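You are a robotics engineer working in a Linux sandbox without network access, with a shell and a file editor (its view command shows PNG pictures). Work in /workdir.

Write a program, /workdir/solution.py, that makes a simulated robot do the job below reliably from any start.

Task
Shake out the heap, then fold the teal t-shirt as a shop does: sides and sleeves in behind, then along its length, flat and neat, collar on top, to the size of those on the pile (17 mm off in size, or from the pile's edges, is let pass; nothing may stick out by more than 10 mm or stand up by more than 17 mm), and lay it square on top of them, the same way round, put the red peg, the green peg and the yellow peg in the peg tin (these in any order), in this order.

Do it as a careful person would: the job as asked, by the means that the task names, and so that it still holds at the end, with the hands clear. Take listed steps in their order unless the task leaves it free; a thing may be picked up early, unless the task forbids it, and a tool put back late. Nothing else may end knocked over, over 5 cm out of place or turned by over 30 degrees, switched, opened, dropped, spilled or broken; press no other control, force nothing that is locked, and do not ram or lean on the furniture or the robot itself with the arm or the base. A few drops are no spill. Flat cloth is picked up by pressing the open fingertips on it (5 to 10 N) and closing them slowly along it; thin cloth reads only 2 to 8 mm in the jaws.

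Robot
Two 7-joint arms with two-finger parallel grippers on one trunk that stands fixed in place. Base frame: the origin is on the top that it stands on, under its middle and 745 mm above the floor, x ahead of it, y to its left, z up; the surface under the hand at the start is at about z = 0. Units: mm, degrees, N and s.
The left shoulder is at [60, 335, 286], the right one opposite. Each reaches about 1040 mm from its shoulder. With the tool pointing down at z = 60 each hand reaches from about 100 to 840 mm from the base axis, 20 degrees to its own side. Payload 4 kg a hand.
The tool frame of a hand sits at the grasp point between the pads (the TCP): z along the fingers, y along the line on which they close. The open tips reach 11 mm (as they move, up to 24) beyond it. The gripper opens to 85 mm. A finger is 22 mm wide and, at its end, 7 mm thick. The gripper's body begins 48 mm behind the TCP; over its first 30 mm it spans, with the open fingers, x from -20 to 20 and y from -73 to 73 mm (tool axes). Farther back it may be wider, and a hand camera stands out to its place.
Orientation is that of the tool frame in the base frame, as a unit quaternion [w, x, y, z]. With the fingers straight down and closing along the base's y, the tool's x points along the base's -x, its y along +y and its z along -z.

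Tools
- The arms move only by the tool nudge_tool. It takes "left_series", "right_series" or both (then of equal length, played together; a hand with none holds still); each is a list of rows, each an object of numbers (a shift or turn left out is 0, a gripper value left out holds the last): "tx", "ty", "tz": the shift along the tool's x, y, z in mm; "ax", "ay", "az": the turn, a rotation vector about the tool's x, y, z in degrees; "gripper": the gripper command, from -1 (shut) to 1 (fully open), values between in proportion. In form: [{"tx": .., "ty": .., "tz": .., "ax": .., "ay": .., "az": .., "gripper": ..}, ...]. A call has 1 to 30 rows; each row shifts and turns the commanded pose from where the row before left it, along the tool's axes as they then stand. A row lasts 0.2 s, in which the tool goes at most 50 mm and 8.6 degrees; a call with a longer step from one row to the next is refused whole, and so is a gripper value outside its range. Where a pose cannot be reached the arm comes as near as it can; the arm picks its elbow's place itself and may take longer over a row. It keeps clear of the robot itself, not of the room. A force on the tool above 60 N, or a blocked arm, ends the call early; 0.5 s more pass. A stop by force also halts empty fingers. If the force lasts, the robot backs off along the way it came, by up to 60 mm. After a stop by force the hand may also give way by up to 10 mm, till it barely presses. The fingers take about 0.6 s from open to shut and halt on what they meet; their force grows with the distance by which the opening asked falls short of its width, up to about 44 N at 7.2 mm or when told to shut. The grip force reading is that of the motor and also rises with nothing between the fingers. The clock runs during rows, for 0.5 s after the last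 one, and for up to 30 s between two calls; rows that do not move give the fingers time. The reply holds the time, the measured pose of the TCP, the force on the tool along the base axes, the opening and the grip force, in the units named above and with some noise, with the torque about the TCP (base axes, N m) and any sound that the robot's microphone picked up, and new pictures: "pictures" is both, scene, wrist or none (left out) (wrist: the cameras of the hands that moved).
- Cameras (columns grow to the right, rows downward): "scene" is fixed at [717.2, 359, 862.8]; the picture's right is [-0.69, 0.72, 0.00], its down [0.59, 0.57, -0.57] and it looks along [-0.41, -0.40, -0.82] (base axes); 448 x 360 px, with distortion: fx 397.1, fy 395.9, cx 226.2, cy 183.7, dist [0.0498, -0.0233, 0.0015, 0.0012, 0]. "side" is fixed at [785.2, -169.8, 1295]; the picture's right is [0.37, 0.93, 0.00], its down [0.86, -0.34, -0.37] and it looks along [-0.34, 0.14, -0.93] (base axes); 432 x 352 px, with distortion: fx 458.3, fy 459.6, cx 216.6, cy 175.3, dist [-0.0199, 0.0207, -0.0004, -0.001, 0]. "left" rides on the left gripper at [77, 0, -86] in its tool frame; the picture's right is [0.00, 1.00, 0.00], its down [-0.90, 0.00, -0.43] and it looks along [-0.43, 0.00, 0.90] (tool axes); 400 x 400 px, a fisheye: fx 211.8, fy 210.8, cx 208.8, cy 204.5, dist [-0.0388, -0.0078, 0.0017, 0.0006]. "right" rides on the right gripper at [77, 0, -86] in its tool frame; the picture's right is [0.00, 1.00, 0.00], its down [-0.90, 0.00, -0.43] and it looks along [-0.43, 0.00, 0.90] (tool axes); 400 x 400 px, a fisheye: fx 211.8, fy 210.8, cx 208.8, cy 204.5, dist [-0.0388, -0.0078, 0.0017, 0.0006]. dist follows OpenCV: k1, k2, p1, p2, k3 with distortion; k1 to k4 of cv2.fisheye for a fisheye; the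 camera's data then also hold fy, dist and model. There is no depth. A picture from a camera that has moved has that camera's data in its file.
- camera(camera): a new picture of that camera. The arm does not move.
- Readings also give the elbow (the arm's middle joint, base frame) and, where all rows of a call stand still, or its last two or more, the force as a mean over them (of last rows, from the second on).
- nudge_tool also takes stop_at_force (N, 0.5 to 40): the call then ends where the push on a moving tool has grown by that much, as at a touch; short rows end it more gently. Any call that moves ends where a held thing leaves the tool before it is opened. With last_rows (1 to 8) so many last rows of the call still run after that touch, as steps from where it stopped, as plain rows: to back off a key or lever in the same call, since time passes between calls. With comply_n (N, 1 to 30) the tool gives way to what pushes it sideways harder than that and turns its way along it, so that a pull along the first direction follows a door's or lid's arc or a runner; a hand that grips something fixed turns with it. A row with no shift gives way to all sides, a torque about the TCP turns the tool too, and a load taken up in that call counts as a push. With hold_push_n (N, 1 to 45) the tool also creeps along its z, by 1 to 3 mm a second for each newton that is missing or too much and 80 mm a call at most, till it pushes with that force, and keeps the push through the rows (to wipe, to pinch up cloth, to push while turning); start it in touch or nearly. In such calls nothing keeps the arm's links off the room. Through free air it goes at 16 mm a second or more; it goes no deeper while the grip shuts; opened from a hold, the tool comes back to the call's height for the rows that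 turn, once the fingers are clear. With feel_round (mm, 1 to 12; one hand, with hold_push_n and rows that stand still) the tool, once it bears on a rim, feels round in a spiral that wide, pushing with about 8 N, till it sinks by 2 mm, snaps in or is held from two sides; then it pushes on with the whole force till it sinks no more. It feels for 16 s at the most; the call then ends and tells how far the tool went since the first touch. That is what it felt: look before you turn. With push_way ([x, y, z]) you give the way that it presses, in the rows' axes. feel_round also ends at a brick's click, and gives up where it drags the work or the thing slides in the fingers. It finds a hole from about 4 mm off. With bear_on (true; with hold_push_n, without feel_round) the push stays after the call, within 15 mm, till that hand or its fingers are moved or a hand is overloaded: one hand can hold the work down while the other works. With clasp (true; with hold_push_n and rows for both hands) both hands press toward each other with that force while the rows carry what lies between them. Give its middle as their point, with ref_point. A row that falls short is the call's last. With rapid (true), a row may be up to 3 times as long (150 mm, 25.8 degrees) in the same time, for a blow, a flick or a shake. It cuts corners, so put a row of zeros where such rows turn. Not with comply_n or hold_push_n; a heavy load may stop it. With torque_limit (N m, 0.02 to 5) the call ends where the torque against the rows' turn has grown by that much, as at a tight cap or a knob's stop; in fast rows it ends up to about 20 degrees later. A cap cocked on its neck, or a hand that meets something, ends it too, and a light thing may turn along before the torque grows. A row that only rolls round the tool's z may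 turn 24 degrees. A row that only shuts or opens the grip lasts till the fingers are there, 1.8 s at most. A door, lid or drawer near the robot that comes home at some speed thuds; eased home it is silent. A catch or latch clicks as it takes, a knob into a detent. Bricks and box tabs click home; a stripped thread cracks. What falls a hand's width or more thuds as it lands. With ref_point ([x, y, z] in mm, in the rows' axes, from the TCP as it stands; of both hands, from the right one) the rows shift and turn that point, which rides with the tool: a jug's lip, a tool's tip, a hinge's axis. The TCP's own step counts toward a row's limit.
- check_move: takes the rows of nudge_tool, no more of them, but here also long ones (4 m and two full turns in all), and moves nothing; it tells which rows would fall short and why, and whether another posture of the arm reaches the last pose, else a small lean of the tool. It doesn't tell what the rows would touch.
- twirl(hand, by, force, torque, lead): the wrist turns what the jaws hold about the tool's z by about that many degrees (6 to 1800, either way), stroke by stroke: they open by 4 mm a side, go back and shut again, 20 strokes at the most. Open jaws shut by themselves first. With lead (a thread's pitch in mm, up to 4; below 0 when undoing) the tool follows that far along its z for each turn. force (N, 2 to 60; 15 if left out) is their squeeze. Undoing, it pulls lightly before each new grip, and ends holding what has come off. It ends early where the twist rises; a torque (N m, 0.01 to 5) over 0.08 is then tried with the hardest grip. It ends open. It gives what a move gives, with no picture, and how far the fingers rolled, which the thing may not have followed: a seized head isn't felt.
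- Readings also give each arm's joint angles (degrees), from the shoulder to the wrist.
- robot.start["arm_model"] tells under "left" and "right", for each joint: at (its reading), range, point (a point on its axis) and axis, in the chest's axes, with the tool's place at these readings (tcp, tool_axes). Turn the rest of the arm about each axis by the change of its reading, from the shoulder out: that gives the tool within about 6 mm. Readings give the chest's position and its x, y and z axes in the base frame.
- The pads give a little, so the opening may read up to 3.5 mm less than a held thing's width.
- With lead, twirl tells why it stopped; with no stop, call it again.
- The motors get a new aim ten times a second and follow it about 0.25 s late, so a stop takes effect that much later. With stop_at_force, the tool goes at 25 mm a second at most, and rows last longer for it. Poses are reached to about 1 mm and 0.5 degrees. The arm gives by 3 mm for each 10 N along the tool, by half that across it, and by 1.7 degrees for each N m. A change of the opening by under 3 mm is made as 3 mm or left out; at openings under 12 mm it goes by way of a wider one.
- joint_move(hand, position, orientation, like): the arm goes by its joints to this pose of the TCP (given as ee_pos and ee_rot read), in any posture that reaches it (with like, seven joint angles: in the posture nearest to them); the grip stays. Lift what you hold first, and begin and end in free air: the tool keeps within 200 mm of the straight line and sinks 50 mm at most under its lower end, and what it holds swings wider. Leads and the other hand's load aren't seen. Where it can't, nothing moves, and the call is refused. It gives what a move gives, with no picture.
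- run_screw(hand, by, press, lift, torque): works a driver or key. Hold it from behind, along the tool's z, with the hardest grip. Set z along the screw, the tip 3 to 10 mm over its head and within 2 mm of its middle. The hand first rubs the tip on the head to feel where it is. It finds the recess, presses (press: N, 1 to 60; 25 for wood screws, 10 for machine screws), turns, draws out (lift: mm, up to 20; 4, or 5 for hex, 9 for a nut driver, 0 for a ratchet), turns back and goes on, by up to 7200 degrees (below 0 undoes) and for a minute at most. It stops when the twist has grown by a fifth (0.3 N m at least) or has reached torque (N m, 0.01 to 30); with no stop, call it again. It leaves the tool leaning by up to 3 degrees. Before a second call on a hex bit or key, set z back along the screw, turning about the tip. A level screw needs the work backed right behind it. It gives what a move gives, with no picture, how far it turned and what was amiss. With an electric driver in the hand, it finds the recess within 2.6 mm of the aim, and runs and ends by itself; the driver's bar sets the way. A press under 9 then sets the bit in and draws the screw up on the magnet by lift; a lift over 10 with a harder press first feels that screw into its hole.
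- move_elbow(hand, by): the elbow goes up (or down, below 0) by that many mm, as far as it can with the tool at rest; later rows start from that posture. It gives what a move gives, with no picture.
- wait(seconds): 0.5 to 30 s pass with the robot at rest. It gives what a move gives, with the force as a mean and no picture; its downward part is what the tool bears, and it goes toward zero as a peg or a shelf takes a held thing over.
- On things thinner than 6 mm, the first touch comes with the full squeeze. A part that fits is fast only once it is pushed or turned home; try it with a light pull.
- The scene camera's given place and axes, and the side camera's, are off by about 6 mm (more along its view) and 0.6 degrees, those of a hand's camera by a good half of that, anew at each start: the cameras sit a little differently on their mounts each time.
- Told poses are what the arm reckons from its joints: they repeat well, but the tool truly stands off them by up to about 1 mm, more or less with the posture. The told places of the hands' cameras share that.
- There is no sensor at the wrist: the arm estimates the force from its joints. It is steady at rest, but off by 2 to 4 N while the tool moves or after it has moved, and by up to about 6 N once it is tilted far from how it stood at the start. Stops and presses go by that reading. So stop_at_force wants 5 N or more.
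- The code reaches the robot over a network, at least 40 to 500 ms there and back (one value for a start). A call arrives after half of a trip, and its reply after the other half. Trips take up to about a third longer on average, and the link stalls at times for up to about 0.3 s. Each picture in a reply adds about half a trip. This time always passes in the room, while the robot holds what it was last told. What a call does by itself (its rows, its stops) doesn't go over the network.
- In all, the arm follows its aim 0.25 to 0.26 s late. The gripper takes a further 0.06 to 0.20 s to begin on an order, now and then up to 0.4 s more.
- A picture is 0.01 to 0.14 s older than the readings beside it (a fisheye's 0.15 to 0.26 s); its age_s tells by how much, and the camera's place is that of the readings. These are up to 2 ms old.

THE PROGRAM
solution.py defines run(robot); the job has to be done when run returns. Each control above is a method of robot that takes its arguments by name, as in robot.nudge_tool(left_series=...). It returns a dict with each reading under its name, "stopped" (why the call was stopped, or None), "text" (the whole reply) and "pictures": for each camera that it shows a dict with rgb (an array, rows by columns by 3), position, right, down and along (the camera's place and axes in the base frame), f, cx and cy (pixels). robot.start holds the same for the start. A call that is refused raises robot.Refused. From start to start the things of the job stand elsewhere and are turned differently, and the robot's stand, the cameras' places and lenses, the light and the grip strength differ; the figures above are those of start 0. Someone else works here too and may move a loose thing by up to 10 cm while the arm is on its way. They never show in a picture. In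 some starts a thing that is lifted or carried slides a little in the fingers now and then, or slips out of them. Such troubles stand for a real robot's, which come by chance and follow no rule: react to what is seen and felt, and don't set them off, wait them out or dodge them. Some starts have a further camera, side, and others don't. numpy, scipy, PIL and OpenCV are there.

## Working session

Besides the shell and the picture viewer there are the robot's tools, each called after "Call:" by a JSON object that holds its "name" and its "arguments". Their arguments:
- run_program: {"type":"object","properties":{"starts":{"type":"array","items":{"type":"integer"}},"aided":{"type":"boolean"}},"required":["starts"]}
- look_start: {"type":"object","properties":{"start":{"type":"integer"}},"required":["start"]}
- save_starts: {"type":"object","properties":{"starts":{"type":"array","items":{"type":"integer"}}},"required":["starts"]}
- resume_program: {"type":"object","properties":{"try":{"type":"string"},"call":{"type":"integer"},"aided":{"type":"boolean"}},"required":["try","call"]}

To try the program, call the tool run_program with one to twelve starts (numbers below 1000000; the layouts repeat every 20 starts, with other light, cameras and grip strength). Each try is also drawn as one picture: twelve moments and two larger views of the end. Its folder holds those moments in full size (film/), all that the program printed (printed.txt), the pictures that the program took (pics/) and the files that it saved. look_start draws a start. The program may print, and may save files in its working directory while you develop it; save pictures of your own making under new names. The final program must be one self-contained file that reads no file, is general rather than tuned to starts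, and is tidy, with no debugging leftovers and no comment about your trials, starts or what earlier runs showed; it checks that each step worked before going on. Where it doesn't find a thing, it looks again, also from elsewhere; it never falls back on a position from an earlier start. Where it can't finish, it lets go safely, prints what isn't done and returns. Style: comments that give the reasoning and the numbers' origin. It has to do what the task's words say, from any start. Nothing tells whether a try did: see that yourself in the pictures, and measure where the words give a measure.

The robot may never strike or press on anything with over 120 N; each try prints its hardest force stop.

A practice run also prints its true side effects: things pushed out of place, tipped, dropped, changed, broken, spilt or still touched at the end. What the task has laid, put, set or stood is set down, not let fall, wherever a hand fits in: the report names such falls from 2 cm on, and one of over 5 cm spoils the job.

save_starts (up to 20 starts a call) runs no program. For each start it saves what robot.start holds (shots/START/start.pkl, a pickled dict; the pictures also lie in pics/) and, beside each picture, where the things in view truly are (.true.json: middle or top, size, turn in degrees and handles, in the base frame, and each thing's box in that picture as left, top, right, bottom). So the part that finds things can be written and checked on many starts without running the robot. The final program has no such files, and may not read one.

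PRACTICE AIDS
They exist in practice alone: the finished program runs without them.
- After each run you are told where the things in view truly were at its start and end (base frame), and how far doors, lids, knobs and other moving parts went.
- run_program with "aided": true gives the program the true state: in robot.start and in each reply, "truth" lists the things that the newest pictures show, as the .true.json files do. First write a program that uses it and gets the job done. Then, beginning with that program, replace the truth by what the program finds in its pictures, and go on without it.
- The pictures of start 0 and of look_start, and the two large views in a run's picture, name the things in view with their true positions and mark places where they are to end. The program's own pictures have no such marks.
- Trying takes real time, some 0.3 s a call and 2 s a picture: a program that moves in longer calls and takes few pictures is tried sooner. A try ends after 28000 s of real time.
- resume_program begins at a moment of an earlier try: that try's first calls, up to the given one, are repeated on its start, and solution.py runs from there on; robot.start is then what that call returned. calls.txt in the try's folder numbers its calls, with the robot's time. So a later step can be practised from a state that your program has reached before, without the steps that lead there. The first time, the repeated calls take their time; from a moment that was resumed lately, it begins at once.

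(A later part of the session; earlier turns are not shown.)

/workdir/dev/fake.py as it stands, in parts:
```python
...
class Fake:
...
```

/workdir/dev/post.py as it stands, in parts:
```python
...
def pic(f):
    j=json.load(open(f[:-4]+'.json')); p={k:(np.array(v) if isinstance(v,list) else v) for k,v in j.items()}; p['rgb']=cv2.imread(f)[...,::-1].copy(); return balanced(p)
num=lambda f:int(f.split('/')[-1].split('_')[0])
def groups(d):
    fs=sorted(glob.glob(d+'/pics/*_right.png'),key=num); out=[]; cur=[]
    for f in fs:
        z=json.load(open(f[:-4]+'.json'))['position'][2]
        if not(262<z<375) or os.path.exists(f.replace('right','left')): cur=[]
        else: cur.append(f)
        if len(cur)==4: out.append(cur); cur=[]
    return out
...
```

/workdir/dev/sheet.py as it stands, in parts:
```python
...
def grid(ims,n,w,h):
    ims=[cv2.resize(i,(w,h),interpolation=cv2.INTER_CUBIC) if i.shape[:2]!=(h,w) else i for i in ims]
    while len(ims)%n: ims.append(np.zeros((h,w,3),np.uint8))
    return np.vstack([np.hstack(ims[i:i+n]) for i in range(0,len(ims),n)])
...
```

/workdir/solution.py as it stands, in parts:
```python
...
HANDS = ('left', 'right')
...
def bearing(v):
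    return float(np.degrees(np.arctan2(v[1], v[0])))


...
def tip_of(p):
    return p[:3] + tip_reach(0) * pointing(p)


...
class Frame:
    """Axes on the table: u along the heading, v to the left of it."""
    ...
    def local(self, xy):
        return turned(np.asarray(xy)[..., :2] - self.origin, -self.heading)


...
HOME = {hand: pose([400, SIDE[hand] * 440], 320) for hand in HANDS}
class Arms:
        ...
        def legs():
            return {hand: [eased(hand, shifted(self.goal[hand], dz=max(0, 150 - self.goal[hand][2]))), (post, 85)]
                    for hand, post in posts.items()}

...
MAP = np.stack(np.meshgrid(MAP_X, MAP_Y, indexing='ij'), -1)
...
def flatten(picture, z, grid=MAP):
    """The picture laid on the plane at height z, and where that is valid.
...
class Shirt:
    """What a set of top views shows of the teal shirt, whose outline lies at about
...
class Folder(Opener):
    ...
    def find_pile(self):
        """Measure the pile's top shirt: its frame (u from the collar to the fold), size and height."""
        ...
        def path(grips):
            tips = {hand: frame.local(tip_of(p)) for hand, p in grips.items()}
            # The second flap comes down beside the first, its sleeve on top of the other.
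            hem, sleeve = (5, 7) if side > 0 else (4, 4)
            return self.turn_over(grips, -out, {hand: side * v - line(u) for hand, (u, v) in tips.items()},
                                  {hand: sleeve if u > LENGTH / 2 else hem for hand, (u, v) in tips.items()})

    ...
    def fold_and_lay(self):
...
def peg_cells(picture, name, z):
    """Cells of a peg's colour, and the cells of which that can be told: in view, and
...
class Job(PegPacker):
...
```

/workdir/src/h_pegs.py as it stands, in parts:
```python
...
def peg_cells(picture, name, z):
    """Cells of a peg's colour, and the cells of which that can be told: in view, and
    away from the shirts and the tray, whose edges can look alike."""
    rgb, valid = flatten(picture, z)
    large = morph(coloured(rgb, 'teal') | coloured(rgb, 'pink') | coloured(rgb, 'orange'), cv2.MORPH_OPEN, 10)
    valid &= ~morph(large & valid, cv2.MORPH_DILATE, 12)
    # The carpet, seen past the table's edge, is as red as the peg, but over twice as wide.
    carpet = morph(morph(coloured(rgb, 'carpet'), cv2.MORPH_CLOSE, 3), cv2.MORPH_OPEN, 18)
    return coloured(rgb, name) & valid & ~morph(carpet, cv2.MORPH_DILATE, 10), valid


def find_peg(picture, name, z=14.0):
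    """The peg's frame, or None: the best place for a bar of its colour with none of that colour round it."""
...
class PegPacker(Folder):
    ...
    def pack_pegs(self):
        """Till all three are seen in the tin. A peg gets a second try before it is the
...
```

```bash
cd /workdir; cat > dev/redfp.py <<'E'
import sys,importlib.util
sys.path[:0]=['/workdir/dev']
from post import *
spec=importlib.util.spec_from_file_location('oldsol','/workdir/runs/017_start1004/solution.py'); O=importlib.util.module_from_spec(spec); spec.loader.exec_module(O)
ims=[]
for s,n,z in ((1038,277,14),(1038,279,14),(1003,329,66),(1025,170,66),(1004,159,66),(1028,173,66)):
    p=pic(f'/workdir/runs/017_start{s}/pics/{n}_right.png')
    rgb,valid=flatten(p,z); m,v=peg_cells(p,'red',z); mo=O.peg_cells(p,'red',z)[0]; o=p['position']; i,j=int((o[0]-40)/2),int((o[1]+760)/2)
    sl=np.s_[max(0,i-60):i+60,max(0,j-60):j+60]; a=rgb[sl][...,::-1].copy(); b=a.copy(); b[mo[sl]]=(0,255,255); b[m[sl]]=255; b[~v[sl]]=0
    ims+=[a,b]
    if z==66:
        zax=np.array(p['along'])*0.903+np.array(p['down'])*-0.43; xax=np.cross(p['right'],zax); tcp=o-77*xax+86*zax; tip=tcp+24*zax
        u,vv=Frame(tip[:2],bearing(xax)).local(MAP[m]).T; e=u[(abs(vv)<10)&(u<90)]; print(s,n,tip.round(),e.max()-45 if len(e) else None)
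cv2.imwrite('/workdir/view/b.png',grid(ims,6,300,300))
E
python3 dev/redfp.py
```

```text
1003 329 [ 564. -497.   60.] 44.79431435633151
1025 170 [ 560. -424.   60.] 28.399802140224082
1004 159 [ 503. -474.   60.] 43.50750904555173
1028 173 [ 505. -470.   61.] 23.295277716497523
```

View /workdir/view/b.png

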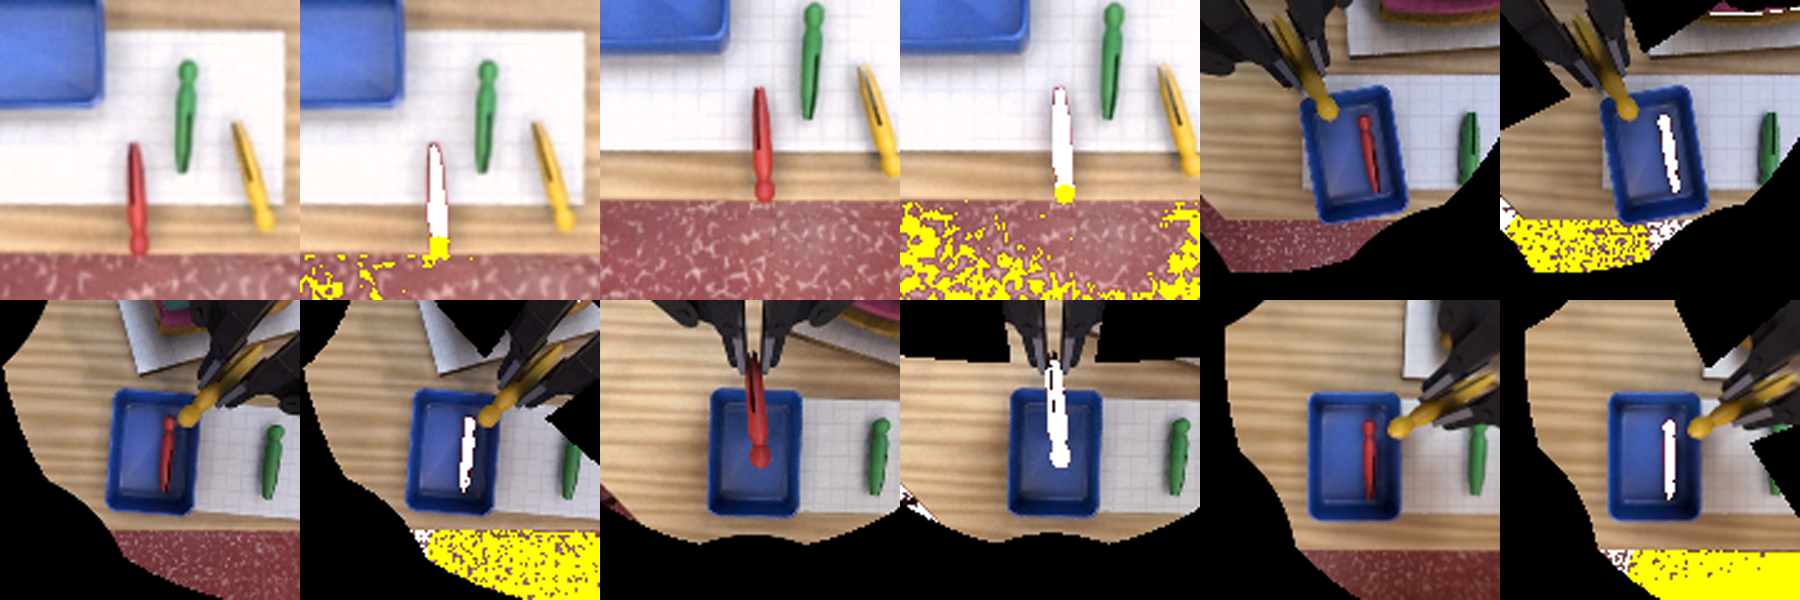

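```bash
cd /workdir; sed -i "s/~morph(carpet, cv2.MORPH_DILATE, 10)/~morph(carpet, cv2.MORPH_DILATE, 6)/" src/h_pegs.py; cat src/[a-z]_*.py > solution.py; cat dev/fake.py | head -50; cat > dev/fk3.py <<'E'
import sys
sys.path[:0]=['/workdir/dev']
from post import *
d='/workdir/runs/017_start1004/pics/'
for n in (176,177,195,203,211,219,220,227,229,230,237): print(n,find_peg(pic(d+f'{n}_right.png'),'red'),end='; ')
print()
# peg stage on replayed pictures
d='/workdir/runs/017_start1001'; G=groups(d); a,b=num(G[-2][-1]),num(G[-1][0])
seq=iter([pic(f) for f in sorted(glob.glob(d+'/pics/*_right.png'),key=num) if a<num(f)<b])
J=Job(Fake(7)); J.photo=lambda hand:next(seq); J.has_peg=lambda:True
J.arms.goal={h:HOME[h].copy() for h in HANDS}
def move(legs,**k):
    for h,l in legs.items(): J.arms.goal[h]=(l[-1][0] if isinstance(l[-1],tuple) else l[-1])
J.arms.move=move
lp=J.let_peg_go
J.let_peg_go=lambda p:(print('let go',J.tin.local(tip_of(p)).round()),lp(p))
J.pack_pegs(); print('pegs ok')
# the end of fold_and_lay
for last in (False,True):
    d='/workdir/runs/017_start1031'; G=groups(d); J=Job(Fake(7)); J.arms.move=move; J.arms.goal={h:HOME[h].copy() for h in HANDS}
    P=[pic(f) for f in G[1]]; J.views_round=lambda xy:P; J.look=lambda y=0,z=0:setattr(J,'pictures',P); J.find_pile()
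    it=iter(G[2:]); J.views_round=lambda xy:[pic(f) for f in G[3]]
    J.open_shirt=lambda:J.pile; J.fold_sides=J.fold_length=J.find_pile=J.demand=lambda *a:None; J.transfer=lambda *a:print('transfer',a[1]); J.shirt=Shirt([pic(f) for f in G[2]],60,0.07)
    J.pat=lambda:print('pat'); J.last_attempt=last
    try: J.fold_and_lay()
    except Untidy as t: print(t)
E
timeout 560 python3 dev/fk3.py
```

```text
"""kinematic stand-in, only to catch crashes: poses follow the rows, pictures are replayed"""
import pickle, json, numpy as np, os, sys
from scipy.spatial.transform import Rotation as R
class Fake:
    class Refused(Exception): pass
    def __init__(s, S, pics=None):
        s.start = pickle.load(open(f'/workdir/shots/{S}/start.pkl', 'rb')); s.pics = pics or s.start['pictures']
        s.start['truth'] = json.load(open(f'/workdir/shots/{S}/pics/000_scene.true.json'))['things']
        s.st = dict(s.start)
    def out(s):
        s.st['pictures'] = s.pics() if callable(s.pics) else s.pics; s.st['text'] = ''; return dict(s.st)
    def camera(s, camera): return {'pictures': s.out()['pictures']}
    def check_move(s, **kw): json.dumps(kw); return {'text': 'fine'}
    def wait(s, seconds): s.st['clock'] += seconds; return s.out()
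    def joint_move(s, hand, position, orientation, like=None):
        s.st[hand + '_ee_pos'] = position; s.st[hand + '_ee_rot'] = orientation; return s.out()
    def nudge_tool(s, rapid=False, **kw):
        n = 0
        for h in ('left', 'right'):
            rows = kw.get(h + '_series')
            if not rows: continue
            assert len(rows) <= 30 and n in (0, len(rows)); n = len(rows); json.dumps(rows)
            p = np.array(s.st[h + '_ee_pos']); w, x, y, z = s.st[h + '_ee_rot']; r = R.from_quat([x, y, z, w])
            for row in rows:
                t = np.array([row.get(k, 0) for k in ('tx', 'ty', 'tz')]); a = np.array([row.get(k, 0) for k in ('ax', 'ay', 'az')])
                assert np.linalg.norm(t) <= (150 if rapid else 50) and np.linalg.norm(a) <= (25.8 if rapid else 8.6), row
                p = p + r.apply(t); r = r * R.from_rotvec(a, degrees=True)
                if 'gripper' in row: s.st[h + '_gripper_width'] = max(float(os.environ.get('GRIP', 3.5)), (row['gripper'] + 1) * 42.5)
            x, y, z, w = r.as_quat(); s.st[h + '_ee_pos'] = p.tolist(); s.st[h + '_ee_rot'] = [w, x, y, z]
        s.st['clock'] += n * .2 + .5
        return s.out()
if __name__ == '__main__':
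    S = int(sys.argv[1]); os.makedirs(f'/tmp/fk/x_start{S}', exist_ok=True); os.chdir(f'/tmp/fk/x_start{S}')
    sys.path.insert(0, '/workdir'); import solution
    solution.run(Fake(S % 20))
176 None; 177 None; 195 None; 203 None; 211 None; 219 None; 220 None; 227 None; 229 None; 230 None; 237 None; 
let go [ 1. 18.]
let go [  0. -18.]
let go [3. 0.]
pegs ok
transfer -1
the shirt on the pile is amiss: size 14 mm, edges 20 mm, sticks out 5 mm, stands up 17 mm
transfer -1
pat
pat
pat
transfer 1
pat
pat
pat
the shirt on the pile is amiss: size 14 mm, edges 20 mm, sticks out 5 mm, stands up 17 mm
```

```bash
cd /workdir; cat src/[a-z]_*.py > solution.py; python3 -c "import solution"; awk 'length>120' solution.py; diff runs/017_start1004/solution.py solution.py; ls runs | grep -E "start10(20|23|24|27|29|3[2-79])$"
```

```text
8c8
< patted down, laid anew or folded anew if it is amiss. The pegs come last.
---
> patted down, and taken back and folded anew if it is amiss. The pegs come last.
382a383
>     'carpet': (330, 378, 50, 30),
1558a1560,1570
>     def smooth(self):
>         """Pat the shirt down, unless it is to be folded anew in any case; gives the faults that are left."""
>         faults = self.inspect()
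>         # Patting harms nothing, so it begins well under the 17 mm that are let pass.
>         for limit in (11, 13, 13):
>             spoilt = any(faults[name] > TOLERANCE[name] for name in ('size', 'edges', 'sticks out'))
>             if faults['stands up'] > limit and (self.last_attempt or not spoilt):
>                 self.pat()
>                 faults = self.inspect()
>         return faults
> 
1582,1584c1594,1597
<         faults = self.inspect()
<         # Each time it hangs, the flaps slide out by about 10 mm; a third time would spoil its size.
<         if set(self.amiss(faults)) - {'stands up'}:
---
>         faults = self.smooth()
>         # Lifted and laid again it may lie straighter, but the flaps and the hem slide
>         # out by about 10 mm each time it hangs: so only if no new fold is to come.
>         if self.last_attempt and set(self.amiss(faults)) - {'stands up'}:
1586,1591c1599
<             faults = self.inspect()
<         # Patting costs nothing, so it begins well under the 17 mm that are let pass.
<         for limit in (11, 13, 13):
<             if faults['stands up'] > limit and set(self.amiss(faults)) <= {'stands up'}:
<                 self.pat()
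<                 faults = self.inspect()
---
>             faults = self.smooth()
1627c1635,1637
<     return coloured(rgb, name) & valid, valid
---
>     # The carpet, seen past the table's edge, is as red as the peg, but over twice as wide.
>     carpet = morph(morph(coloured(rgb, 'carpet'), cv2.MORPH_CLOSE, 3), cv2.MORPH_OPEN, 18)
>     return coloured(rgb, name) & valid & ~morph(carpet, cv2.MORPH_DILATE, 6), valid
1631,1632c1641
<     """The peg's frame, or None: the best place for a bar of its colour with none
<     of that colour round it, which tells it from the red carpet too."""
---
>     """The peg's frame, or None: the best place for a bar of its colour with none of that colour round it."""
1677d1685
<         self.packed = {}
1707,1708c1715
<         self.packed = {name: peg for name, peg in self.pegs.items() if peg and self.in_tin(peg)}
<         return [name for name in PEGS if name not in self.packed]
---
>         return [name for name, peg in self.pegs.items() if not (peg and self.in_tin(peg))]
1711c1718,1719
<         """One after the other, till all three are seen in the tin; each gets four tries."""
---
>         """Till all three are seen in the tin. A peg gets a second try before it is the
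>         next one's turn, so that one left on the rim is put right before it is covered."""
1713c1721,1722
<         for attempt in range(12):
---
>         tries = dict.fromkeys(PEGS, 0)
>         for _ in range(12):
1717c1726,1727
<             name = outside[attempt % len(outside)]
---
>             name = min(outside, key=lambda other: tries[other] // 2)
>             tries[name] += 1
1724c1734,1736
<         raise Trouble('not in the tin: the %s peg' % ', the '.join(self.pegs_outside()))
---
>         outside = self.pegs_outside()
>         if outside:
>             raise Trouble('not seen in the tin: the %s peg' % ', the '.join(outside))
1792,1793c1804,1806
<         end = u[(abs(v) < 10) & (u < 75)]
<         slid = np.clip(end.max() - PEG_LENGTH / 2, -20, 20) if len(end) else 0.0
---
>         end = u[(abs(v) < 10) & (u < PEG_LENGTH)]
>         # The fingers, 22 mm wide and leaning, fit in the tin up to 32 mm from its middle.
>         slid = np.clip(end.max() - PEG_LENGTH / 2, -32, 32) if len(end) else 0.0
1795c1808,1809
<         taken = [tin.local(peg.origin)[1] for peg in self.packed.values()]
---
>         others = [tin.local(peg.origin) for other, peg in self.pegs.items() if peg and other != name]
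>         taken = [at[1] for at in others if (abs(at) < np.array(TIN) / 2).all()]
```

Call:
{"name": "run_program", "arguments": {"starts": [1020,1023,1024,1027,1029,1032,1033,1034,1035,1036,1037,1039]}}

```text
start 1020: the program ran to its end; ended at 1394 s after 488 calls; force stops 0; side effects: none; picture: runs/018_start1020/film.png
truly, at the start (base frame, mm): teal t-shirt middle [410.0, 243.0, 35.0], its own corners (two of the hem, then the upper outer ends) [[417.0, 287.0, 1.0], [437.0, 237.0, 2.0], [420.0, 127.0, 1.0], [352.0, 282.0, 1.0]], the middle of its top edge [409.0, 213.0, 56.0], 18% lying open; red peg middle [557.0, -136.0, 16.0], turned 173.0 degrees; peg tin top [576.0, -224.0, 13.0], turned -176.0 degrees; green peg middle [584.0, -85.0, 16.0], turned 5.0 degrees; yellow peg middle [585.0, -21.0, 16.0], turned 154.0 degrees; folded pink t-shirt middle [295.0, -103.0, 40.0], turned 72.0 degrees; folded yellow t-shirt middle [289.0, -94.0, 19.0], turned 70.0 degrees; peg board middle [570.0, -139.0, 5.0], turned 94.0 degrees; peg tin middle [576.0, -224.0, 27.0], turned -176.0 degrees; linen board middle [290.0, -98.0, 5.0], turned 71.0 degrees
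truly, at the end (base frame, mm): teal t-shirt middle [307.0, -107.0, 63.0], its own corners (two of the hem, then the upper outer ends) [[215.0, -91.0, 55.0], [217.0, -34.0, 54.0], [278.0, -142.0, 60.0], [285.0, -53.0, 64.0]], the middle of its top edge [202.0, -62.0, 53.0], 26% lying open; red peg middle [573.0, -188.0, 20.0], turned -174.0 degrees; peg tin top [576.0, -221.0, 13.0], turned -176.0 degrees; green peg middle [577.0, -249.0, 20.0], turned 4.0 degrees; yellow peg middle [576.0, -221.0, 20.0], turned -176.0 degrees; washing tray middle [236.0, 571.0, 30.0], turned 165.0 degrees; peg tin middle [576.0, -221.0, 27.0], turned -176.0 degrees; folded pink t-shirt middle [295.0, -105.0, 40.0], turned 71.0 degrees
Trying again: a move stopped in row 1 (left hand): the held thing left the tool; the commanded pose is now the measured one
Folding anew: the shirt on the pile is amiss: size 6 mm, edges 14 mm, sticks out 6 mm, stands up 17 mm
Trying again: the left hand got too little cloth
Folding anew: the shirt on the pile is amiss: size 7 mm, edges 20 mm, sticks out 11 mm, stands up 24 mm
The shirt lies on the pile: size 1 mm, edges 8 mm, sticks out 6 mm, stands up 12 mm
The shirt lies on the pile: size 1 mm, edges 8 mm, sticks out 6 mm, stands up 12 mm

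start 1023: the program ran to its end; ended at 417 s after 162 calls; force stops 0; side effects: none; picture: runs/018_start1023/film.png
truly, at the start (base frame, mm): teal t-shirt middle [463.0, -11.0, 32.0], its own corners (two of the hem, then the upper outer ends) [[384.0, -16.0, 1.0], [456.0, -7.0, 1.0], [512.0, -109.0, 1.0], [408.0, 66.0, 1.0]], the middle of its top edge [547.0, -33.0, 5.0], 21% lying open; red peg middle [609.0, -374.0, 16.0], turned -176.0 degrees; peg tin top [633.0, -460.0, 13.0], turned -170.0 degrees; green peg middle [628.0, -321.0, 16.0], turned -2.0 degrees; yellow peg middle [601.0, -266.0, 16.0], turned 0.0 degrees; folded pink t-shirt middle [375.0, -356.0, 40.0], turned 95.0 degrees; folded yellow t-shirt middle [361.0, -352.0, 19.0], turned 92.0 degrees; linen board middle [368.0, -353.0, 5.0], turned 94.0 degrees; peg board middle [605.0, -380.0, 5.0], turned 90.0 degrees; peg tin middle [633.0, -460.0, 27.0], turned -170.0 degrees
truly, at the end (base frame, mm): teal t-shirt middle [388.0, -354.0, 63.0], its own corners (two of the hem, then the upper outer ends) [[305.0, -393.0, 53.0], [292.0, -325.0, 56.0], [392.0, -342.0, 62.0], [358.0, -328.0, 65.0]], the middle of its top edge [264.0, -352.0, 52.0], 27% lying open; red peg middle [628.0, -429.0, 20.0], turned -171.0 degrees; peg tin top [632.0, -457.0, 13.0], turned -170.0 degrees; green peg middle [636.0, -488.0, 20.0], turned 5.0 degrees; yellow peg middle [631.0, -450.0, 20.0], turned 10.0 degrees; folded pink t-shirt middle [375.0, -356.0, 40.0], turned 95.0 degrees; folded yellow t-shirt middle [361.0, -352.0, 19.0], turned 92.0 degrees; washing tray middle [357.0, 336.0, 30.0], turned -167.0 degrees; linen board middle [368.0, -353.0, 5.0], turned 94.0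 degrees; peg tin middle [632.0, -457.0, 27.0], turned -170.0 degrees; peg board middle [605.0, -380.0, 5.0], turned 90.0 degrees
The shirt lies on the pile: size 5 mm, edges 5 mm, sticks out 5 mm, stands up 11 mm
The shirt lies on the pile: size 5 mm, edges 5 mm, sticks out 5 mm, stands up 10 mm

start 1024: the program ran to its end; ended at 383 s after 145 calls; force stops 0; side effects: none; picture: runs/018_start1024/film.png
truly, at the start (base frame, mm): teal t-shirt middle [457.0, 21.0, 32.0], its own corners (two of the hem, then the upper outer ends) [[536.0, 25.0, 1.0], [464.0, 16.0, 1.0], [408.0, 119.0, 1.0], [512.0, -56.0, 1.0]], the middle of its top edge [373.0, 43.0, 5.0], 21% lying open; red peg middle [562.0, -381.0, 16.0], turned -15.0 degrees; peg tin top [578.0, -474.0, 13.0], turned 178.0 degrees; green peg middle [583.0, -329.0, 16.0], turned 175.0 degrees; yellow peg middle [580.0, -275.0, 16.0], turned -2.0 degrees; peg tin middle [578.0, -474.0, 27.0], turned 178.0 degrees; folded pink t-shirt middle [330.0, -308.0, 40.0], turned 73.0 degrees; peg board middle [580.0, -389.0, 5.0], turned 88.0 degrees; folded yellow t-shirt middle [324.0, -298.0, 19.0], turned 71.0 degrees; linen board middle [325.0, -303.0, 5.0], turned 72.0 degrees
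truly, at the end (base frame, mm): teal t-shirt middle [341.0, -308.0, 63.0], its own corners (two of the hem, then the upper outer ends) [[240.0, -334.0, 55.0], [275.0, -245.0, 56.0], [348.0, -285.0, 62.0], [330.0, -264.0, 69.0]], the middle of its top edge [231.0, -257.0, 52.0], 29% lying open; red peg middle [580.0, -451.0, 20.0], turned -3.0 degrees; peg tin top [578.0, -476.0, 13.0], turned 178.0 degrees; green peg middle [577.0, -505.0, 20.0], turned 177.0 degrees; yellow peg middle [580.0, -477.0, 20.0], turned -2.0 degrees; folded pink t-shirt middle [331.0, -308.0, 40.0], turned 73.0 degrees; washing tray middle [289.0, 384.0, 30.0], turned -172.0 degrees; folded yellow t-shirt middle [324.0, -298.0, 19.0], turned 71.0 degrees; linen board middle [325.0, -303.0, 5.0], turned 72.0 degrees; peg tin middle [578.0, -476.0, 27.0], turned 178.0 degrees; peg board middle [581.0, -389.0, 5.0], turned 88.0 degrees
The shirt lies on the pile: size 9 mm, edges 10 mm, sticks out 7 mm, stands up 12 mm
The shirt lies on the pile: size 10 mm, edges 10 mm, sticks out 7 mm, stands up 11 mm

start 1027: the program ran to its end; ended at 550 s after 207 calls; force stops 0; side effects: none; picture: runs/018_start1027/film.png
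truly, at the start (base frame, mm): teal t-shirt middle [460.0, 193.0, 35.0], its own corners (two of the hem, then the upper outer ends) [[467.0, 237.0, 1.0], [487.0, 187.0, 2.0], [469.0, 77.0, 1.0], [402.0, 233.0, 1.0]], the middle of its top edge [459.0, 163.0, 56.0], 18% lying open; red peg middle [663.0, -146.0, 7.0], turned -93.0 degrees; peg tin top [588.0, -266.0, 13.0], turned -175.0 degrees; green peg middle [576.0, -122.0, 16.0], turned -178.0 degrees; yellow peg middle [593.0, -4.0, 7.0], turned 7.0 degrees; folded pink t-shirt middle [342.0, -104.0, 40.0], turned 94.0 degrees; folded yellow t-shirt middle [329.0, -99.0, 19.0], turned 91.0 degrees; linen board middle [335.0, -101.0, 5.0], turned 93.0 degrees; peg board middle [581.0, -181.0, 5.0], turned 95.0 degrees; peg tin middle [588.0, -266.0, 27.0], turned -175.0 degrees; washing tray middle [271.0, 548.0, 30.0], turned -179.0 degrees
truly, at the end (base frame, mm): teal t-shirt middle [351.0, -102.0, 64.0], its own corners (two of the hem, then the upper outer ends) [[246.0, -124.0, 56.0], [285.0, -64.0, 60.0], [314.0, -141.0, 63.0], [326.0, -98.0, 66.0]], the middle of its top edge [235.0, -122.0, 61.0], 27% lying open; red peg middle [589.0, -244.0, 20.0], turned -174.0 degrees; peg tin top [588.0, -263.0, 13.0], turned -175.0 degrees; green peg middle [594.0, -288.0, 20.0], turned -174.0 degrees; yellow peg middle [589.0, -262.0, 20.0], turned 5.0 degrees; washing tray middle [271.0, 548.0, 30.0], turned -179.0 degrees; peg tin middle [588.0, -263.0, 27.0], turned -175.0 degrees; folded pink t-shirt middle [342.0, -104.0, 40.0], turned 94.0 degrees; peg board middle [581.0, -182.0, 5.0], turned 95.0 degrees
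truly, parts that move: pink box left front ear turns from 90 (shut) to 0 (open) degrees: -0 at the start, -0 to -0 on the way, -0 at the end; pink box inner wall turns from 90 (shut) to 0 (open) degrees: 0 at the start, 0 to 0 on the way, 0 at the end; pink box wall top turns from 90 (shut) to 0 (open) degrees: -0 at the start, -0 to -0 on the way, -0 at the end
Trying again: the left hand got too little cloth
The shirt lies on the pile: size 6 mm, edges 8 mm, sticks out 6 mm, stands up 13 mm
The shirt lies on the pile: size 6 mm, edges 8 mm, sticks out 6 mm, stands up 16 mm

start 1029: the program ran to its end; ended at 634 s after 233 calls; force stops 0; side effects: none; picture: runs/018_start1029/film.png
truly, at the start (base frame, mm): teal t-shirt middle [410.0, -83.0, 35.0], its own corners (two of the hem, then the upper outer ends) [[403.0, -127.0, 1.0], [383.0, -77.0, 2.0], [401.0, 32.0, 1.0], [468.0, -123.0, 1.0]], the middle of its top edge [411.0, -54.0, 56.0], 18% lying open; red peg middle [569.0, -462.0, 16.0], turned -172.0 degrees; peg tin top [572.0, -553.0, 13.0], turned -176.0 degrees; green peg middle [561.0, -408.0, 16.0], turned -179.0 degrees; yellow peg middle [568.0, -290.0, 7.0], turned -23.0 degrees; folded pink t-shirt middle [297.0, -429.0, 40.0], turned 88.0 degrees; folded yellow t-shirt middle [287.0, -419.0, 19.0], turned 85.0 degrees; linen board middle [290.0, -426.0, 5.0], turned 86.0 degrees; peg board middle [566.0, -468.0, 5.0], turned 94.0 degrees; peg tin middle [572.0, -553.0, 27.0], turned -176.0 degrees
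truly, at the end (base frame, mm): teal t-shirt middle [311.0, -429.0, 62.0], its own corners (two of the hem, then the upper outer ends) [[214.0, -471.0, 52.0], [247.0, -391.0, 58.0], [297.0, -453.0, 55.0], [265.0, -402.0, 67.0]], the middle of its top edge [183.0, -426.0, 52.0], 30% lying open; red peg middle [572.0, -531.0, 20.0], turned -174.0 degrees; peg tin top [572.0, -557.0, 13.0], turned -176.0 degrees; green peg middle [576.0, -587.0, 20.0], turned -177.0 degrees; yellow peg middle [576.0, -559.0, 20.0], turned 4.0 degrees; folded pink t-shirt middle [297.0, -430.0, 40.0], turned 88.0 degrees; folded yellow t-shirt middle [287.0, -419.0, 19.0], turned 85.0 degrees; linen board middle [290.0, -426.0, 5.0], turned 86.0 degrees; washing tray middle [284.0, 319.0, 30.0], turned 179.0 degrees; peg board middle [566.0, -468.0, 5.0], turned 94.0 degrees; peg tin middle [572.0, -557.0, 27.0], turned -176.0 degrees
truly, parts that move: pink box inner wall turns from 90 (shut) to 0 (open) degrees: 0 at the start, 0 to 0 on the way, 0 at the end
The shirt lies on the pile: size 11 mm, edges 10 mm, sticks out 2 mm, stands up 9 mm
Trying again: the green peg is not in the fingers
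The shirt lies on the pile: size 12 mm, edges 10 mm, sticks out 3 mm, stands up 10 mm

start 1032: the program ran to its end; ended at 656 s after 247 calls; force stops 0; side effects: none; picture: runs/018_start1032/film.png
truly, at the start (base frame, mm): teal t-shirt middle [460.0, -57.0, 35.0], its own corners (two of the hem, then the upper outer ends) [[467.0, -13.0, 1.0], [487.0, -63.0, 2.0], [469.0, -173.0, 1.0], [402.0, -17.0, 1.0]], the middle of its top edge [459.0, -87.0, 56.0], 18% lying open; red peg middle [611.0, -421.0, 16.0], turned -172.0 degrees; peg tin top [614.0, -512.0, 13.0], turned -176.0 degrees; green peg middle [622.0, -371.0, 16.0], turned -158.0 degrees; yellow peg middle [596.0, -313.0, 16.0], turned 4.0 degrees; folded pink t-shirt middle [335.0, -477.0, 40.0], turned 119.0 degrees; folded yellow t-shirt middle [323.0, -472.0, 19.0], turned 117.0 degrees; linen board middle [328.0, -477.0, 5.0], turned 118.0 degrees; peg tin middle [614.0, -512.0, 27.0], turned -176.0 degrees; peg board middle [608.0, -427.0, 5.0], turned 94.0 degrees
truly, at the end (base frame, mm): teal t-shirt middle [345.0, -467.0, 63.0], its own corners (two of the hem, then the upper outer ends) [[272.0, -543.0, 55.0], [231.0, -475.0, 58.0], [313.0, -447.0, 64.0], [319.0, -478.0, 68.0]], the middle of its top edge [251.0, -523.0, 54.0], 26% lying open; red peg middle [614.0, -483.0, 20.0], turned -175.0 degrees; peg tin top [614.0, -510.0, 13.0], turned -176.0 degrees; green peg middle [619.0, -535.0, 20.0], turned -175.0 degrees; yellow peg middle [612.0, -509.0, 20.0], turned 5.0 degrees; folded pink t-shirt middle [335.0, -477.0, 40.0], turned 119.0 degrees; folded yellow t-shirt middle [323.0, -472.0, 19.0], turned 117.0 degrees; linen board middle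 [328.0, -477.0, 5.0], turned 118.0 degrees; washing tray middle [319.0, 277.0, 30.0], turned -169.0 degrees; peg tin middle [614.0, -510.0, 27.0], turned -176.0 degrees; peg board middle [608.0, -427.0, 5.0], turned 94.0 degrees
Trying again: the left hand got too little cloth
The shirt lies on the pile: size 4 mm, edges 6 mm, sticks out 3 mm, stands up 12 mm
Trying again: the green peg is not in the fingers
The shirt lies on the pile: size 6 mm, edges 7 mm, sticks out 2 mm, stands up 12 mm

start 1033: the program ran to its end; ended at 711 s after 259 calls; force stops 0; side effects: none; picture: runs/018_start1033/film.png
truly, at the start (base frame, mm): teal t-shirt middle [460.0, -7.0, 35.0], its own corners (two of the hem, then the upper outer ends) [[467.0, 37.0, 1.0], [487.0, -13.0, 2.0], [469.0, -123.0, 1.0], [402.0, 32.0, 1.0]], the middle of its top edge [459.0, -37.0, 56.0], 18% lying open; red peg middle [701.0, -330.0, 7.0], turned -88.0 degrees; peg tin top [612.0, -452.0, 13.0], turned -177.0 degrees; green peg middle [557.0, -310.0, 16.0], turned -164.0 degrees; yellow peg middle [643.0, -236.0, 16.0], turned 168.0 degrees; folded pink t-shirt middle [356.0, -364.0, 40.0], turned 100.0 degrees; folded yellow t-shirt middle [343.0, -364.0, 19.0], turned 98.0 degrees; linen board middle [349.0, -362.0, 5.0], turned 99.0 degrees; washing tray middle [322.0, 340.0, 30.0], turned 168.0 degrees; peg board middle [608.0, -367.0, 5.0], turned 93.0 degrees; peg tin middle [612.0, -452.0, 27.0], turned -177.0 degrees
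truly, at the end (base frame, mm): teal t-shirt middle [371.0, -358.0, 63.0], its own corners (two of the hem, then the upper outer ends) [[295.0, -410.0, 57.0], [282.0, -336.0, 60.0], [329.0, -332.0, 61.0], [346.0, -406.0, 71.0]], the middle of its top edge [256.0, -380.0, 52.0], 27% lying open; red peg middle [611.0, -421.0, 20.0], turned 3.0 degrees; peg tin top [611.0, -446.0, 13.0], turned -177.0 degrees; green peg middle [613.0, -471.0, 20.0], turned 179.0 degrees; yellow peg middle [611.0, -442.0, 20.0], turned -177.0 degrees; folded pink t-shirt middle [356.0, -364.0, 40.0], turned 100.0 degrees; folded yellow t-shirt middle [343.0, -364.0, 19.0], turned 98.0 degrees; linen board middle [349.0, -362.0, 5.0], turned 99.0 degrees; washing tray middle [322.0, 340.0, 30.0], turned 168.0 degrees; peg tin middle [611.0, -446.0, 27.0], turned -177.0 degrees; peg board middle [608.0, -367.0, 5.0], turned 93.0 degrees
truly, parts that move: pink box left front ear turns from 90 (shut) to 0 (open) degrees: -0 at the start, -0 to -0 on the way, -0 at the end
Trying again: the left hand got too little cloth
Folding anew: the shirt on the pile is amiss: size 18 mm, edges 15 mm, sticks out 2 mm, stands up 12 mm
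Trying again: the left hand got too little cloth
The shirt lies on the pile: size 4 mm, edges 8 mm, sticks out 3 mm, stands up 11 mm
The shirt lies on the pile: size 5 mm, edges 7 mm, sticks out 3 mm, stands up 14 mm

start 1034: the program ran to its end; ended at 1413 s after 527 calls; force stops 0; side effects: none; picture: runs/018_start1034/film.png
truly, at the start (base frame, mm): teal t-shirt middle [457.0, -29.0, 32.0], its own corners (two of the hem, then the upper outer ends) [[536.0, -25.0, 1.0], [464.0, -34.0, 1.0], [408.0, 69.0, 1.0], [512.0, -106.0, 1.0]], the middle of its top edge [373.0, -7.0, 5.0], 21% lying open; red peg middle [557.0, -355.0, 16.0], turned 135.0 degrees; peg tin top [603.0, -470.0, 13.0], turned -179.0 degrees; green peg middle [665.0, -287.0, 16.0], turned -92.0 degrees; yellow peg middle [596.0, -271.0, 16.0], turned 1.0 degrees; folded pink t-shirt middle [360.0, -378.0, 40.0], turned 87.0 degrees; peg tin middle [603.0, -470.0, 27.0], turned -179.0 degrees; folded yellow t-shirt middle [350.0, -367.0, 19.0], turned 85.0 degrees; peg board middle [601.0, -385.0, 5.0], turned 91.0 degrees; linen board middle [353.0, -374.0, 5.0], turned 86.0 degrees
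truly, at the end (base frame, mm): teal t-shirt middle [368.0, -384.0, 63.0], its own corners (two of the hem, then the upper outer ends) [[298.0, -434.0, 62.0], [288.0, -344.0, 57.0], [356.0, -406.0, 59.0], [307.0, -398.0, 60.0]], the middle of its top edge [251.0, -366.0, 52.0], 28% lying open; red peg middle [609.0, -427.0, 20.0], turned -179.0 degrees; peg tin top [609.0, -451.0, 13.0], turned -179.0 degrees; green peg middle [610.0, -478.0, 20.0], turned -180.0 degrees; yellow peg middle [608.0, -451.0, 20.0], turned 0.0 degrees; folded pink t-shirt middle [360.0, -378.0, 40.0], turned 88.0 degrees; folded yellow t-shirt middle [350.0, -367.0, 19.0], turned 85.0 degrees; linen board middle [353.0, -374.0, 5.0], turned 86.0 degrees; washing tray middle [349.0, 309.0, 30.0], turned -169.0 degrees; peg tin middle [609.0, -451.0, 27.0], turned -179.0 degrees; peg board middle [607.0, -357.0, 5.0], turned 92.0 degrees
Folding anew: the shirt on the pile is amiss: size 9 mm, edges 12 mm, sticks out 4 mm, stands up 20 mm
Folding anew: the shirt on the pile is amiss: size 10 mm, edges 18 mm, sticks out 5 mm, stands up 10 mm
Folding anew: the shirt on the pile is amiss: size 2 mm, edges 14 mm, sticks out 16 mm, stands up 17 mm
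Trying again: the left hand got too little cloth
Trying again: the left hand got too little cloth
The shirt lies on the pile: size 6 mm, edges 10 mm, sticks out 6 mm, stands up 13 mm
The shirt lies on the pile: size 6 mm, edges 10 mm, sticks out 6 mm, stands up 12 mm

start 1035: the program ran to its end; ended at 1664 s after 645 calls; force stops 0; side effects: none; picture: runs/018_start1035/film.png
truly, at the start (base frame, mm): teal t-shirt middle [460.0, -7.0, 35.0], its own corners (two of the hem, then the upper outer ends) [[467.0, 37.0, 1.0], [487.0, -13.0, 2.0], [469.0, -123.0, 1.0], [402.0, 32.0, 1.0]], the middle of its top edge [459.0, -37.0, 56.0], 18% lying open; red peg middle [562.0, -405.0, 16.0], turned 15.0 degrees; peg tin top [614.0, -478.0, 13.0], turned -176.0 degrees; green peg middle [568.0, -362.0, 16.0], turned 2.0 degrees; yellow peg middle [635.0, -257.0, 16.0], turned 125.0 degrees; folded pink t-shirt middle [348.0, -373.0, 40.0], turned 88.0 degrees; folded yellow t-shirt middle [338.0, -363.0, 19.0], turned 86.0 degrees; linen board middle [342.0, -369.0, 5.0], turned 87.0 degrees; peg board middle [608.0, -394.0, 5.0], turned 94.0 degrees; peg tin middle [614.0, -478.0, 27.0], turned -176.0 degrees
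truly, at the end (base frame, mm): teal t-shirt middle [365.0, -375.0, 63.0], its own corners (two of the hem, then the upper outer ends) [[268.0, -403.0, 55.0], [259.0, -351.0, 60.0], [355.0, -436.0, 61.0], [320.0, -372.0, 64.0]], the middle of its top edge [249.0, -355.0, 58.0], 26% lying open; red peg middle [613.0, -444.0, 20.0], turned 7.0 degrees; peg tin top [614.0, -477.0, 13.0], turned -176.0 degrees; green peg middle [616.0, -502.0, 20.0], turned 4.0 degrees; yellow peg middle [615.0, -477.0, 20.0], turned -176.0 degrees; folded pink t-shirt middle [349.0, -373.0, 40.0], turned 88.0 degrees; folded yellow t-shirt middle [338.0, -363.0, 19.0], turned 86.0 degrees; linen board middle [342.0, -369.0, 5.0], turned 87.0 degrees; washing tray middle [302.0, 339.0, 30.0], turned -172.0 degrees; peg tin middle [614.0, -477.0, 27.0], turned -176.0 degrees; peg board middle [608.0, -394.0, 5.0], turned 94.0 degrees
Trying again: the left hand got too little cloth
Folding anew: the shirt would not lie open
Trying again: the left hand got too little cloth
Trying again: the left hand got too little cloth
Trying again: the left hand got too little cloth
Trying again: the left hand got too little cloth
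Trying again: the left hand got too little cloth
Trying again: the left hand got too little cloth
Folding anew: the shirt does not lie on the pile with its chest up
Trying again: the right hand got too little cloth
The shirt lies on the pile: size 4 mm, edges 12 mm, sticks out 4 mm, stands up 9 mm
The shirt lies on the pile: size 5 mm, edges 12 mm, sticks out 5 mm, stands up 10 mm

start 1036: the program ran to its end; ended at 525 s after 185 calls; force stops 0; side effects: none; picture: runs/018_start1036/film.png
truly, at the start (base frame, mm): teal t-shirt middle [457.0, 21.0, 32.0], its own corners (two of the hem, then the upper outer ends) [[536.0, 25.0, 1.0], [464.0, 16.0, 1.0], [408.0, 119.0, 1.0], [512.0, -56.0, 1.0]], the middle of its top edge [373.0, 43.0, 5.0], 21% lying open; red peg middle [621.0, -317.0, 16.0], turned -9.0 degrees; peg tin top [583.0, -413.0, 13.0], turned 176.0 degrees; green peg middle [527.0, -280.0, 16.0], turned 102.0 degrees; yellow peg middle [659.0, -208.0, 16.0], turned 78.0 degrees; folded pink t-shirt middle [333.0, -239.0, 40.0], turned 90.0 degrees; folded yellow t-shirt middle [322.0, -230.0, 19.0], turned 87.0 degrees; linen board middle [326.0, -236.0, 5.0], turned 88.0 degrees; peg tin middle [583.0, -413.0, 27.0], turned 176.0 degrees; peg board middle [589.0, -328.0, 5.0], turned 86.0 degrees
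truly, at the end (base frame, mm): teal t-shirt middle [345.0, -235.0, 63.0], its own corners (two of the hem, then the upper outer ends) [[255.0, -276.0, 58.0], [257.0, -203.0, 59.0], [335.0, -258.0, 61.0], [326.0, -208.0, 68.0]], the middle of its top edge [226.0, -231.0, 52.0], 27% lying open; red peg middle [585.0, -388.0, 20.0], turned -4.0 degrees; peg tin top [583.0, -411.0, 13.0], turned 176.0 degrees; green peg middle [582.0, -431.0, 20.0], turned 176.0 degrees; yellow peg middle [582.0, -410.0, 20.0], turned -4.0 degrees; washing tray middle [340.0, 371.0, 30.0], turned 171.0 degrees; folded pink t-shirt middle [333.0, -239.0, 40.0], turned 90.0 degrees; peg tin middle [583.0, -411.0, 27.0], turned 176.0 degrees; folded yellow t-shirt middle [322.0, -230.0, 19.0], turned 87.0 degrees; linen board middle [326.0, -236.0, 5.0], turned 88.0 degrees; peg board middle [589.0, -328.0, 5.0], turned 86.0 degrees
The shirt lies on the pile: size 4 mm, edges 8 mm, sticks out 7 mm, stands up 10 mm
Trying again: the red peg is not in the fingers
Trying again: the green peg is not in the fingers
Trying again: the yellow peg is not in the fingers
The shirt lies on the pile: size 4 mm, edges 8 mm, sticks out 6 mm, stands up 11 mm

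start 1037: the program ran to its end; ended at 412 s after 163 calls; force stops 0; side effects: none; picture: runs/018_start1037/film.png
truly, at the start (base frame, mm): teal t-shirt middle [460.0, 43.0, 35.0], its own corners (two of the hem, then the upper outer ends) [[467.0, 87.0, 1.0], [487.0, 37.0, 2.0], [469.0, -73.0, 1.0], [402.0, 82.0, 1.0]], the middle of its top edge [459.0, 13.0, 56.0], 18% lying open; red peg middle [584.0, -343.0, 16.0], turned 3.0 degrees; peg tin top [605.0, -417.0, 13.0], turned -179.0 degrees; green peg middle [651.0, -262.0, 16.0], turned -153.0 degrees; yellow peg middle [597.0, -218.0, 16.0], turned 1.0 degrees; peg tin middle [605.0, -417.0, 27.0], turned -179.0 degrees; folded pink t-shirt middle [373.0, -245.0, 40.0], turned 89.0 degrees; peg board middle [603.0, -332.0, 5.0], turned 91.0 degrees; folded yellow t-shirt middle [363.0, -236.0, 19.0], turned 87.0 degrees; linen board middle [366.0, -242.0, 5.0], turned 88.0 degrees
truly, at the end (base frame, mm): teal t-shirt middle [389.0, -242.0, 63.0], its own corners (two of the hem, then the upper outer ends) [[284.0, -291.0, 55.0], [302.0, -203.0, 52.0], [328.0, -227.0, 70.0], [387.0, -217.0, 70.0]], the middle of its top edge [273.0, -248.0, 52.0], 26% lying open; red peg middle [607.0, -392.0, 20.0], turned 1.0 degrees; peg tin top [606.0, -418.0, 13.0], turned -179.0 degrees; green peg middle [607.0, -445.0, 20.0], turned 180.0 degrees; yellow peg middle [605.0, -418.0, 20.0], turned 1.0 degrees; washing tray middle [334.0, 382.0, 30.0], turned -172.0 degrees; folded pink t-shirt middle [373.0, -245.0, 40.0], turned 89.0 degrees; folded yellow t-shirt middle [363.0, -236.0, 19.0], turned 87.0 degrees; peg tin middle [606.0, -418.0, 27.0], turned -179.0 degrees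; linen board middle [366.0, -242.0, 5.0], turned 88.0 degrees; peg board middle [603.0, -332.0, 5.0], turned 91.0 degrees
Trying again: the left hand got too little cloth
The shirt lies on the pile: size 1 mm, edges 12 mm, sticks out 3 mm, stands up 12 mm
The shirt lies on the pile: size 1 mm, edges 12 mm, sticks out 2 mm, stands up 12 mm

start 1039: the program ran to its end; ended at 490 s after 168 calls; force stops 0; side effects: none; picture: runs/018_start1039/film.png
truly, at the start (base frame, mm): teal t-shirt middle [460.0, 43.0, 35.0], its own corners (two of the hem, then the upper outer ends) [[467.0, 87.0, 1.0], [487.0, 37.0, 2.0], [469.0, -73.0, 1.0], [402.0, 82.0, 1.0]], the middle of its top edge [459.0, 13.0, 56.0], 18% lying open; red peg middle [618.0, -295.0, 16.0], turned -177.0 degrees; peg tin top [612.0, -386.0, 13.0], turned 179.0 degrees; green peg middle [664.0, -243.0, 16.0], turned 27.0 degrees; yellow peg middle [612.0, -187.0, 16.0], turned -1.0 degrees
truly, at the end (base frame, mm): teal t-shirt middle [362.0, -283.0, 63.0], its own corners (two of the hem, then the upper outer ends) [[279.0, -351.0, 54.0], [267.0, -281.0, 55.0], [322.0, -217.0, 66.0], [333.0, -293.0, 56.0]], the middle of its top edge [254.0, -331.0, 52.0], 27% lying open; red peg middle [613.0, -361.0, 20.0], turned -178.0 degrees; peg tin top [612.0, -387.0, 13.0], turned 179.0 degrees; green peg middle [612.0, -416.0, 20.0], turned 0.0 degrees; yellow peg middle [610.0, -386.0, 20.0], turned 0.0 degrees; folded pink t-shirt middle [348.0, -292.0, 40.0], turned 109.0 degrees; washing tray middle [282.0, 388.0, 30.0], turned 174.0 degrees; folded yellow t-shirt middle [334.0, -291.0, 19.0], turned 106.0 degrees; linen board middle [340.0, -291.0, 5.0],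 turned 108.0 degrees; peg tin middle [612.0, -387.0, 27.0], turned 179.0 degrees; peg board middle [614.0, -301.0, 5.0], turned 89.0 degrees
The shirt lies on the pile: size 1 mm, edges 14 mm, sticks out 5 mm, stands up 11 mm
The shirt lies on the pile: size 1 mm, edges 14 mm, sticks out 5 mm, stands up 12 mm
```

```bash
cd /workdir; S=1020,1023,1024,1027,1029,1032,1033,1034,1035,1036,1037,1039; python3 dev/post.py 018 $S last 2>&1 | grep -v pile; cp view/a.png view/post018.png; python3 dev/close.py 018 $S; cmp solution.py runs/018_start1020/solution.py && echo same
```

```text
1020 531 None {'size': 2, 'edges': 8, 'sticks out': 6, 'stands up': 11} 227x188 turn -2.4 u -109..113 v -88..99 max 83
1023 192 None {'size': 3, 'edges': 6, 'sticks out': 5, 'stands up': 9} 230x186 turn -2.4 u -116..116 v -89..96 max 81
1024 173 None {'size': 9, 'edges': 10, 'sticks out': 7, 'stands up': 11} 225x195 turn -4.2 u -113..112 v -94..102 max 83
1027 239 None {'size': 6, 'edges': 8, 'sticks out': 5, 'stands up': 16} 229x193 turn -0.1 u -116..112 v -96..95 max 88
1029 269 None {'size': 12, 'edges': 8, 'sticks out': 4, 'stands up': 10} 239x195 turn 2.0 u -116..119 v -100..95 max 82
1032 281 None {'size': 5, 'edges': 8, 'sticks out': 2, 'stands up': 12} 222x180 turn -0.5 u -107..113 v -88..91 max 84
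1033 300 None {'size': 5, 'edges': 8, 'sticks out': 4, 'stands up': 14} 231x181 turn 0.0 u -112..118 v -89..92 max 86
1034 576 None {'size': 6, 'edges': 10, 'sticks out': 6, 'stands up': 12} 233x181 turn 1.2 u -120..115 v -95..88 max 84
1035 679 None {'size': 4, 'edges': 10, 'sticks out': 4, 'stands up': 10} 228x182 turn -1.2 u -110..115 v -90..90 max 82
1036 219 None {'size': 6, 'edges': 8, 'sticks out': 6, 'stands up': 11} 225x179 turn -1.3 u -111..114 v -85..94 max 83
1037 193 None {'size': 1, 'edges': 12, 'sticks out': 2, 'stands up': 11} 226x182 turn -3.7 u -108..116 v -89..97 max 83
1039 201 None {'size': 1, 'edges': 14, 'sticks out': 6, 'stands up': 11} 229x187 turn 1.6 u -110..119 v -97..91 max 83
same
```

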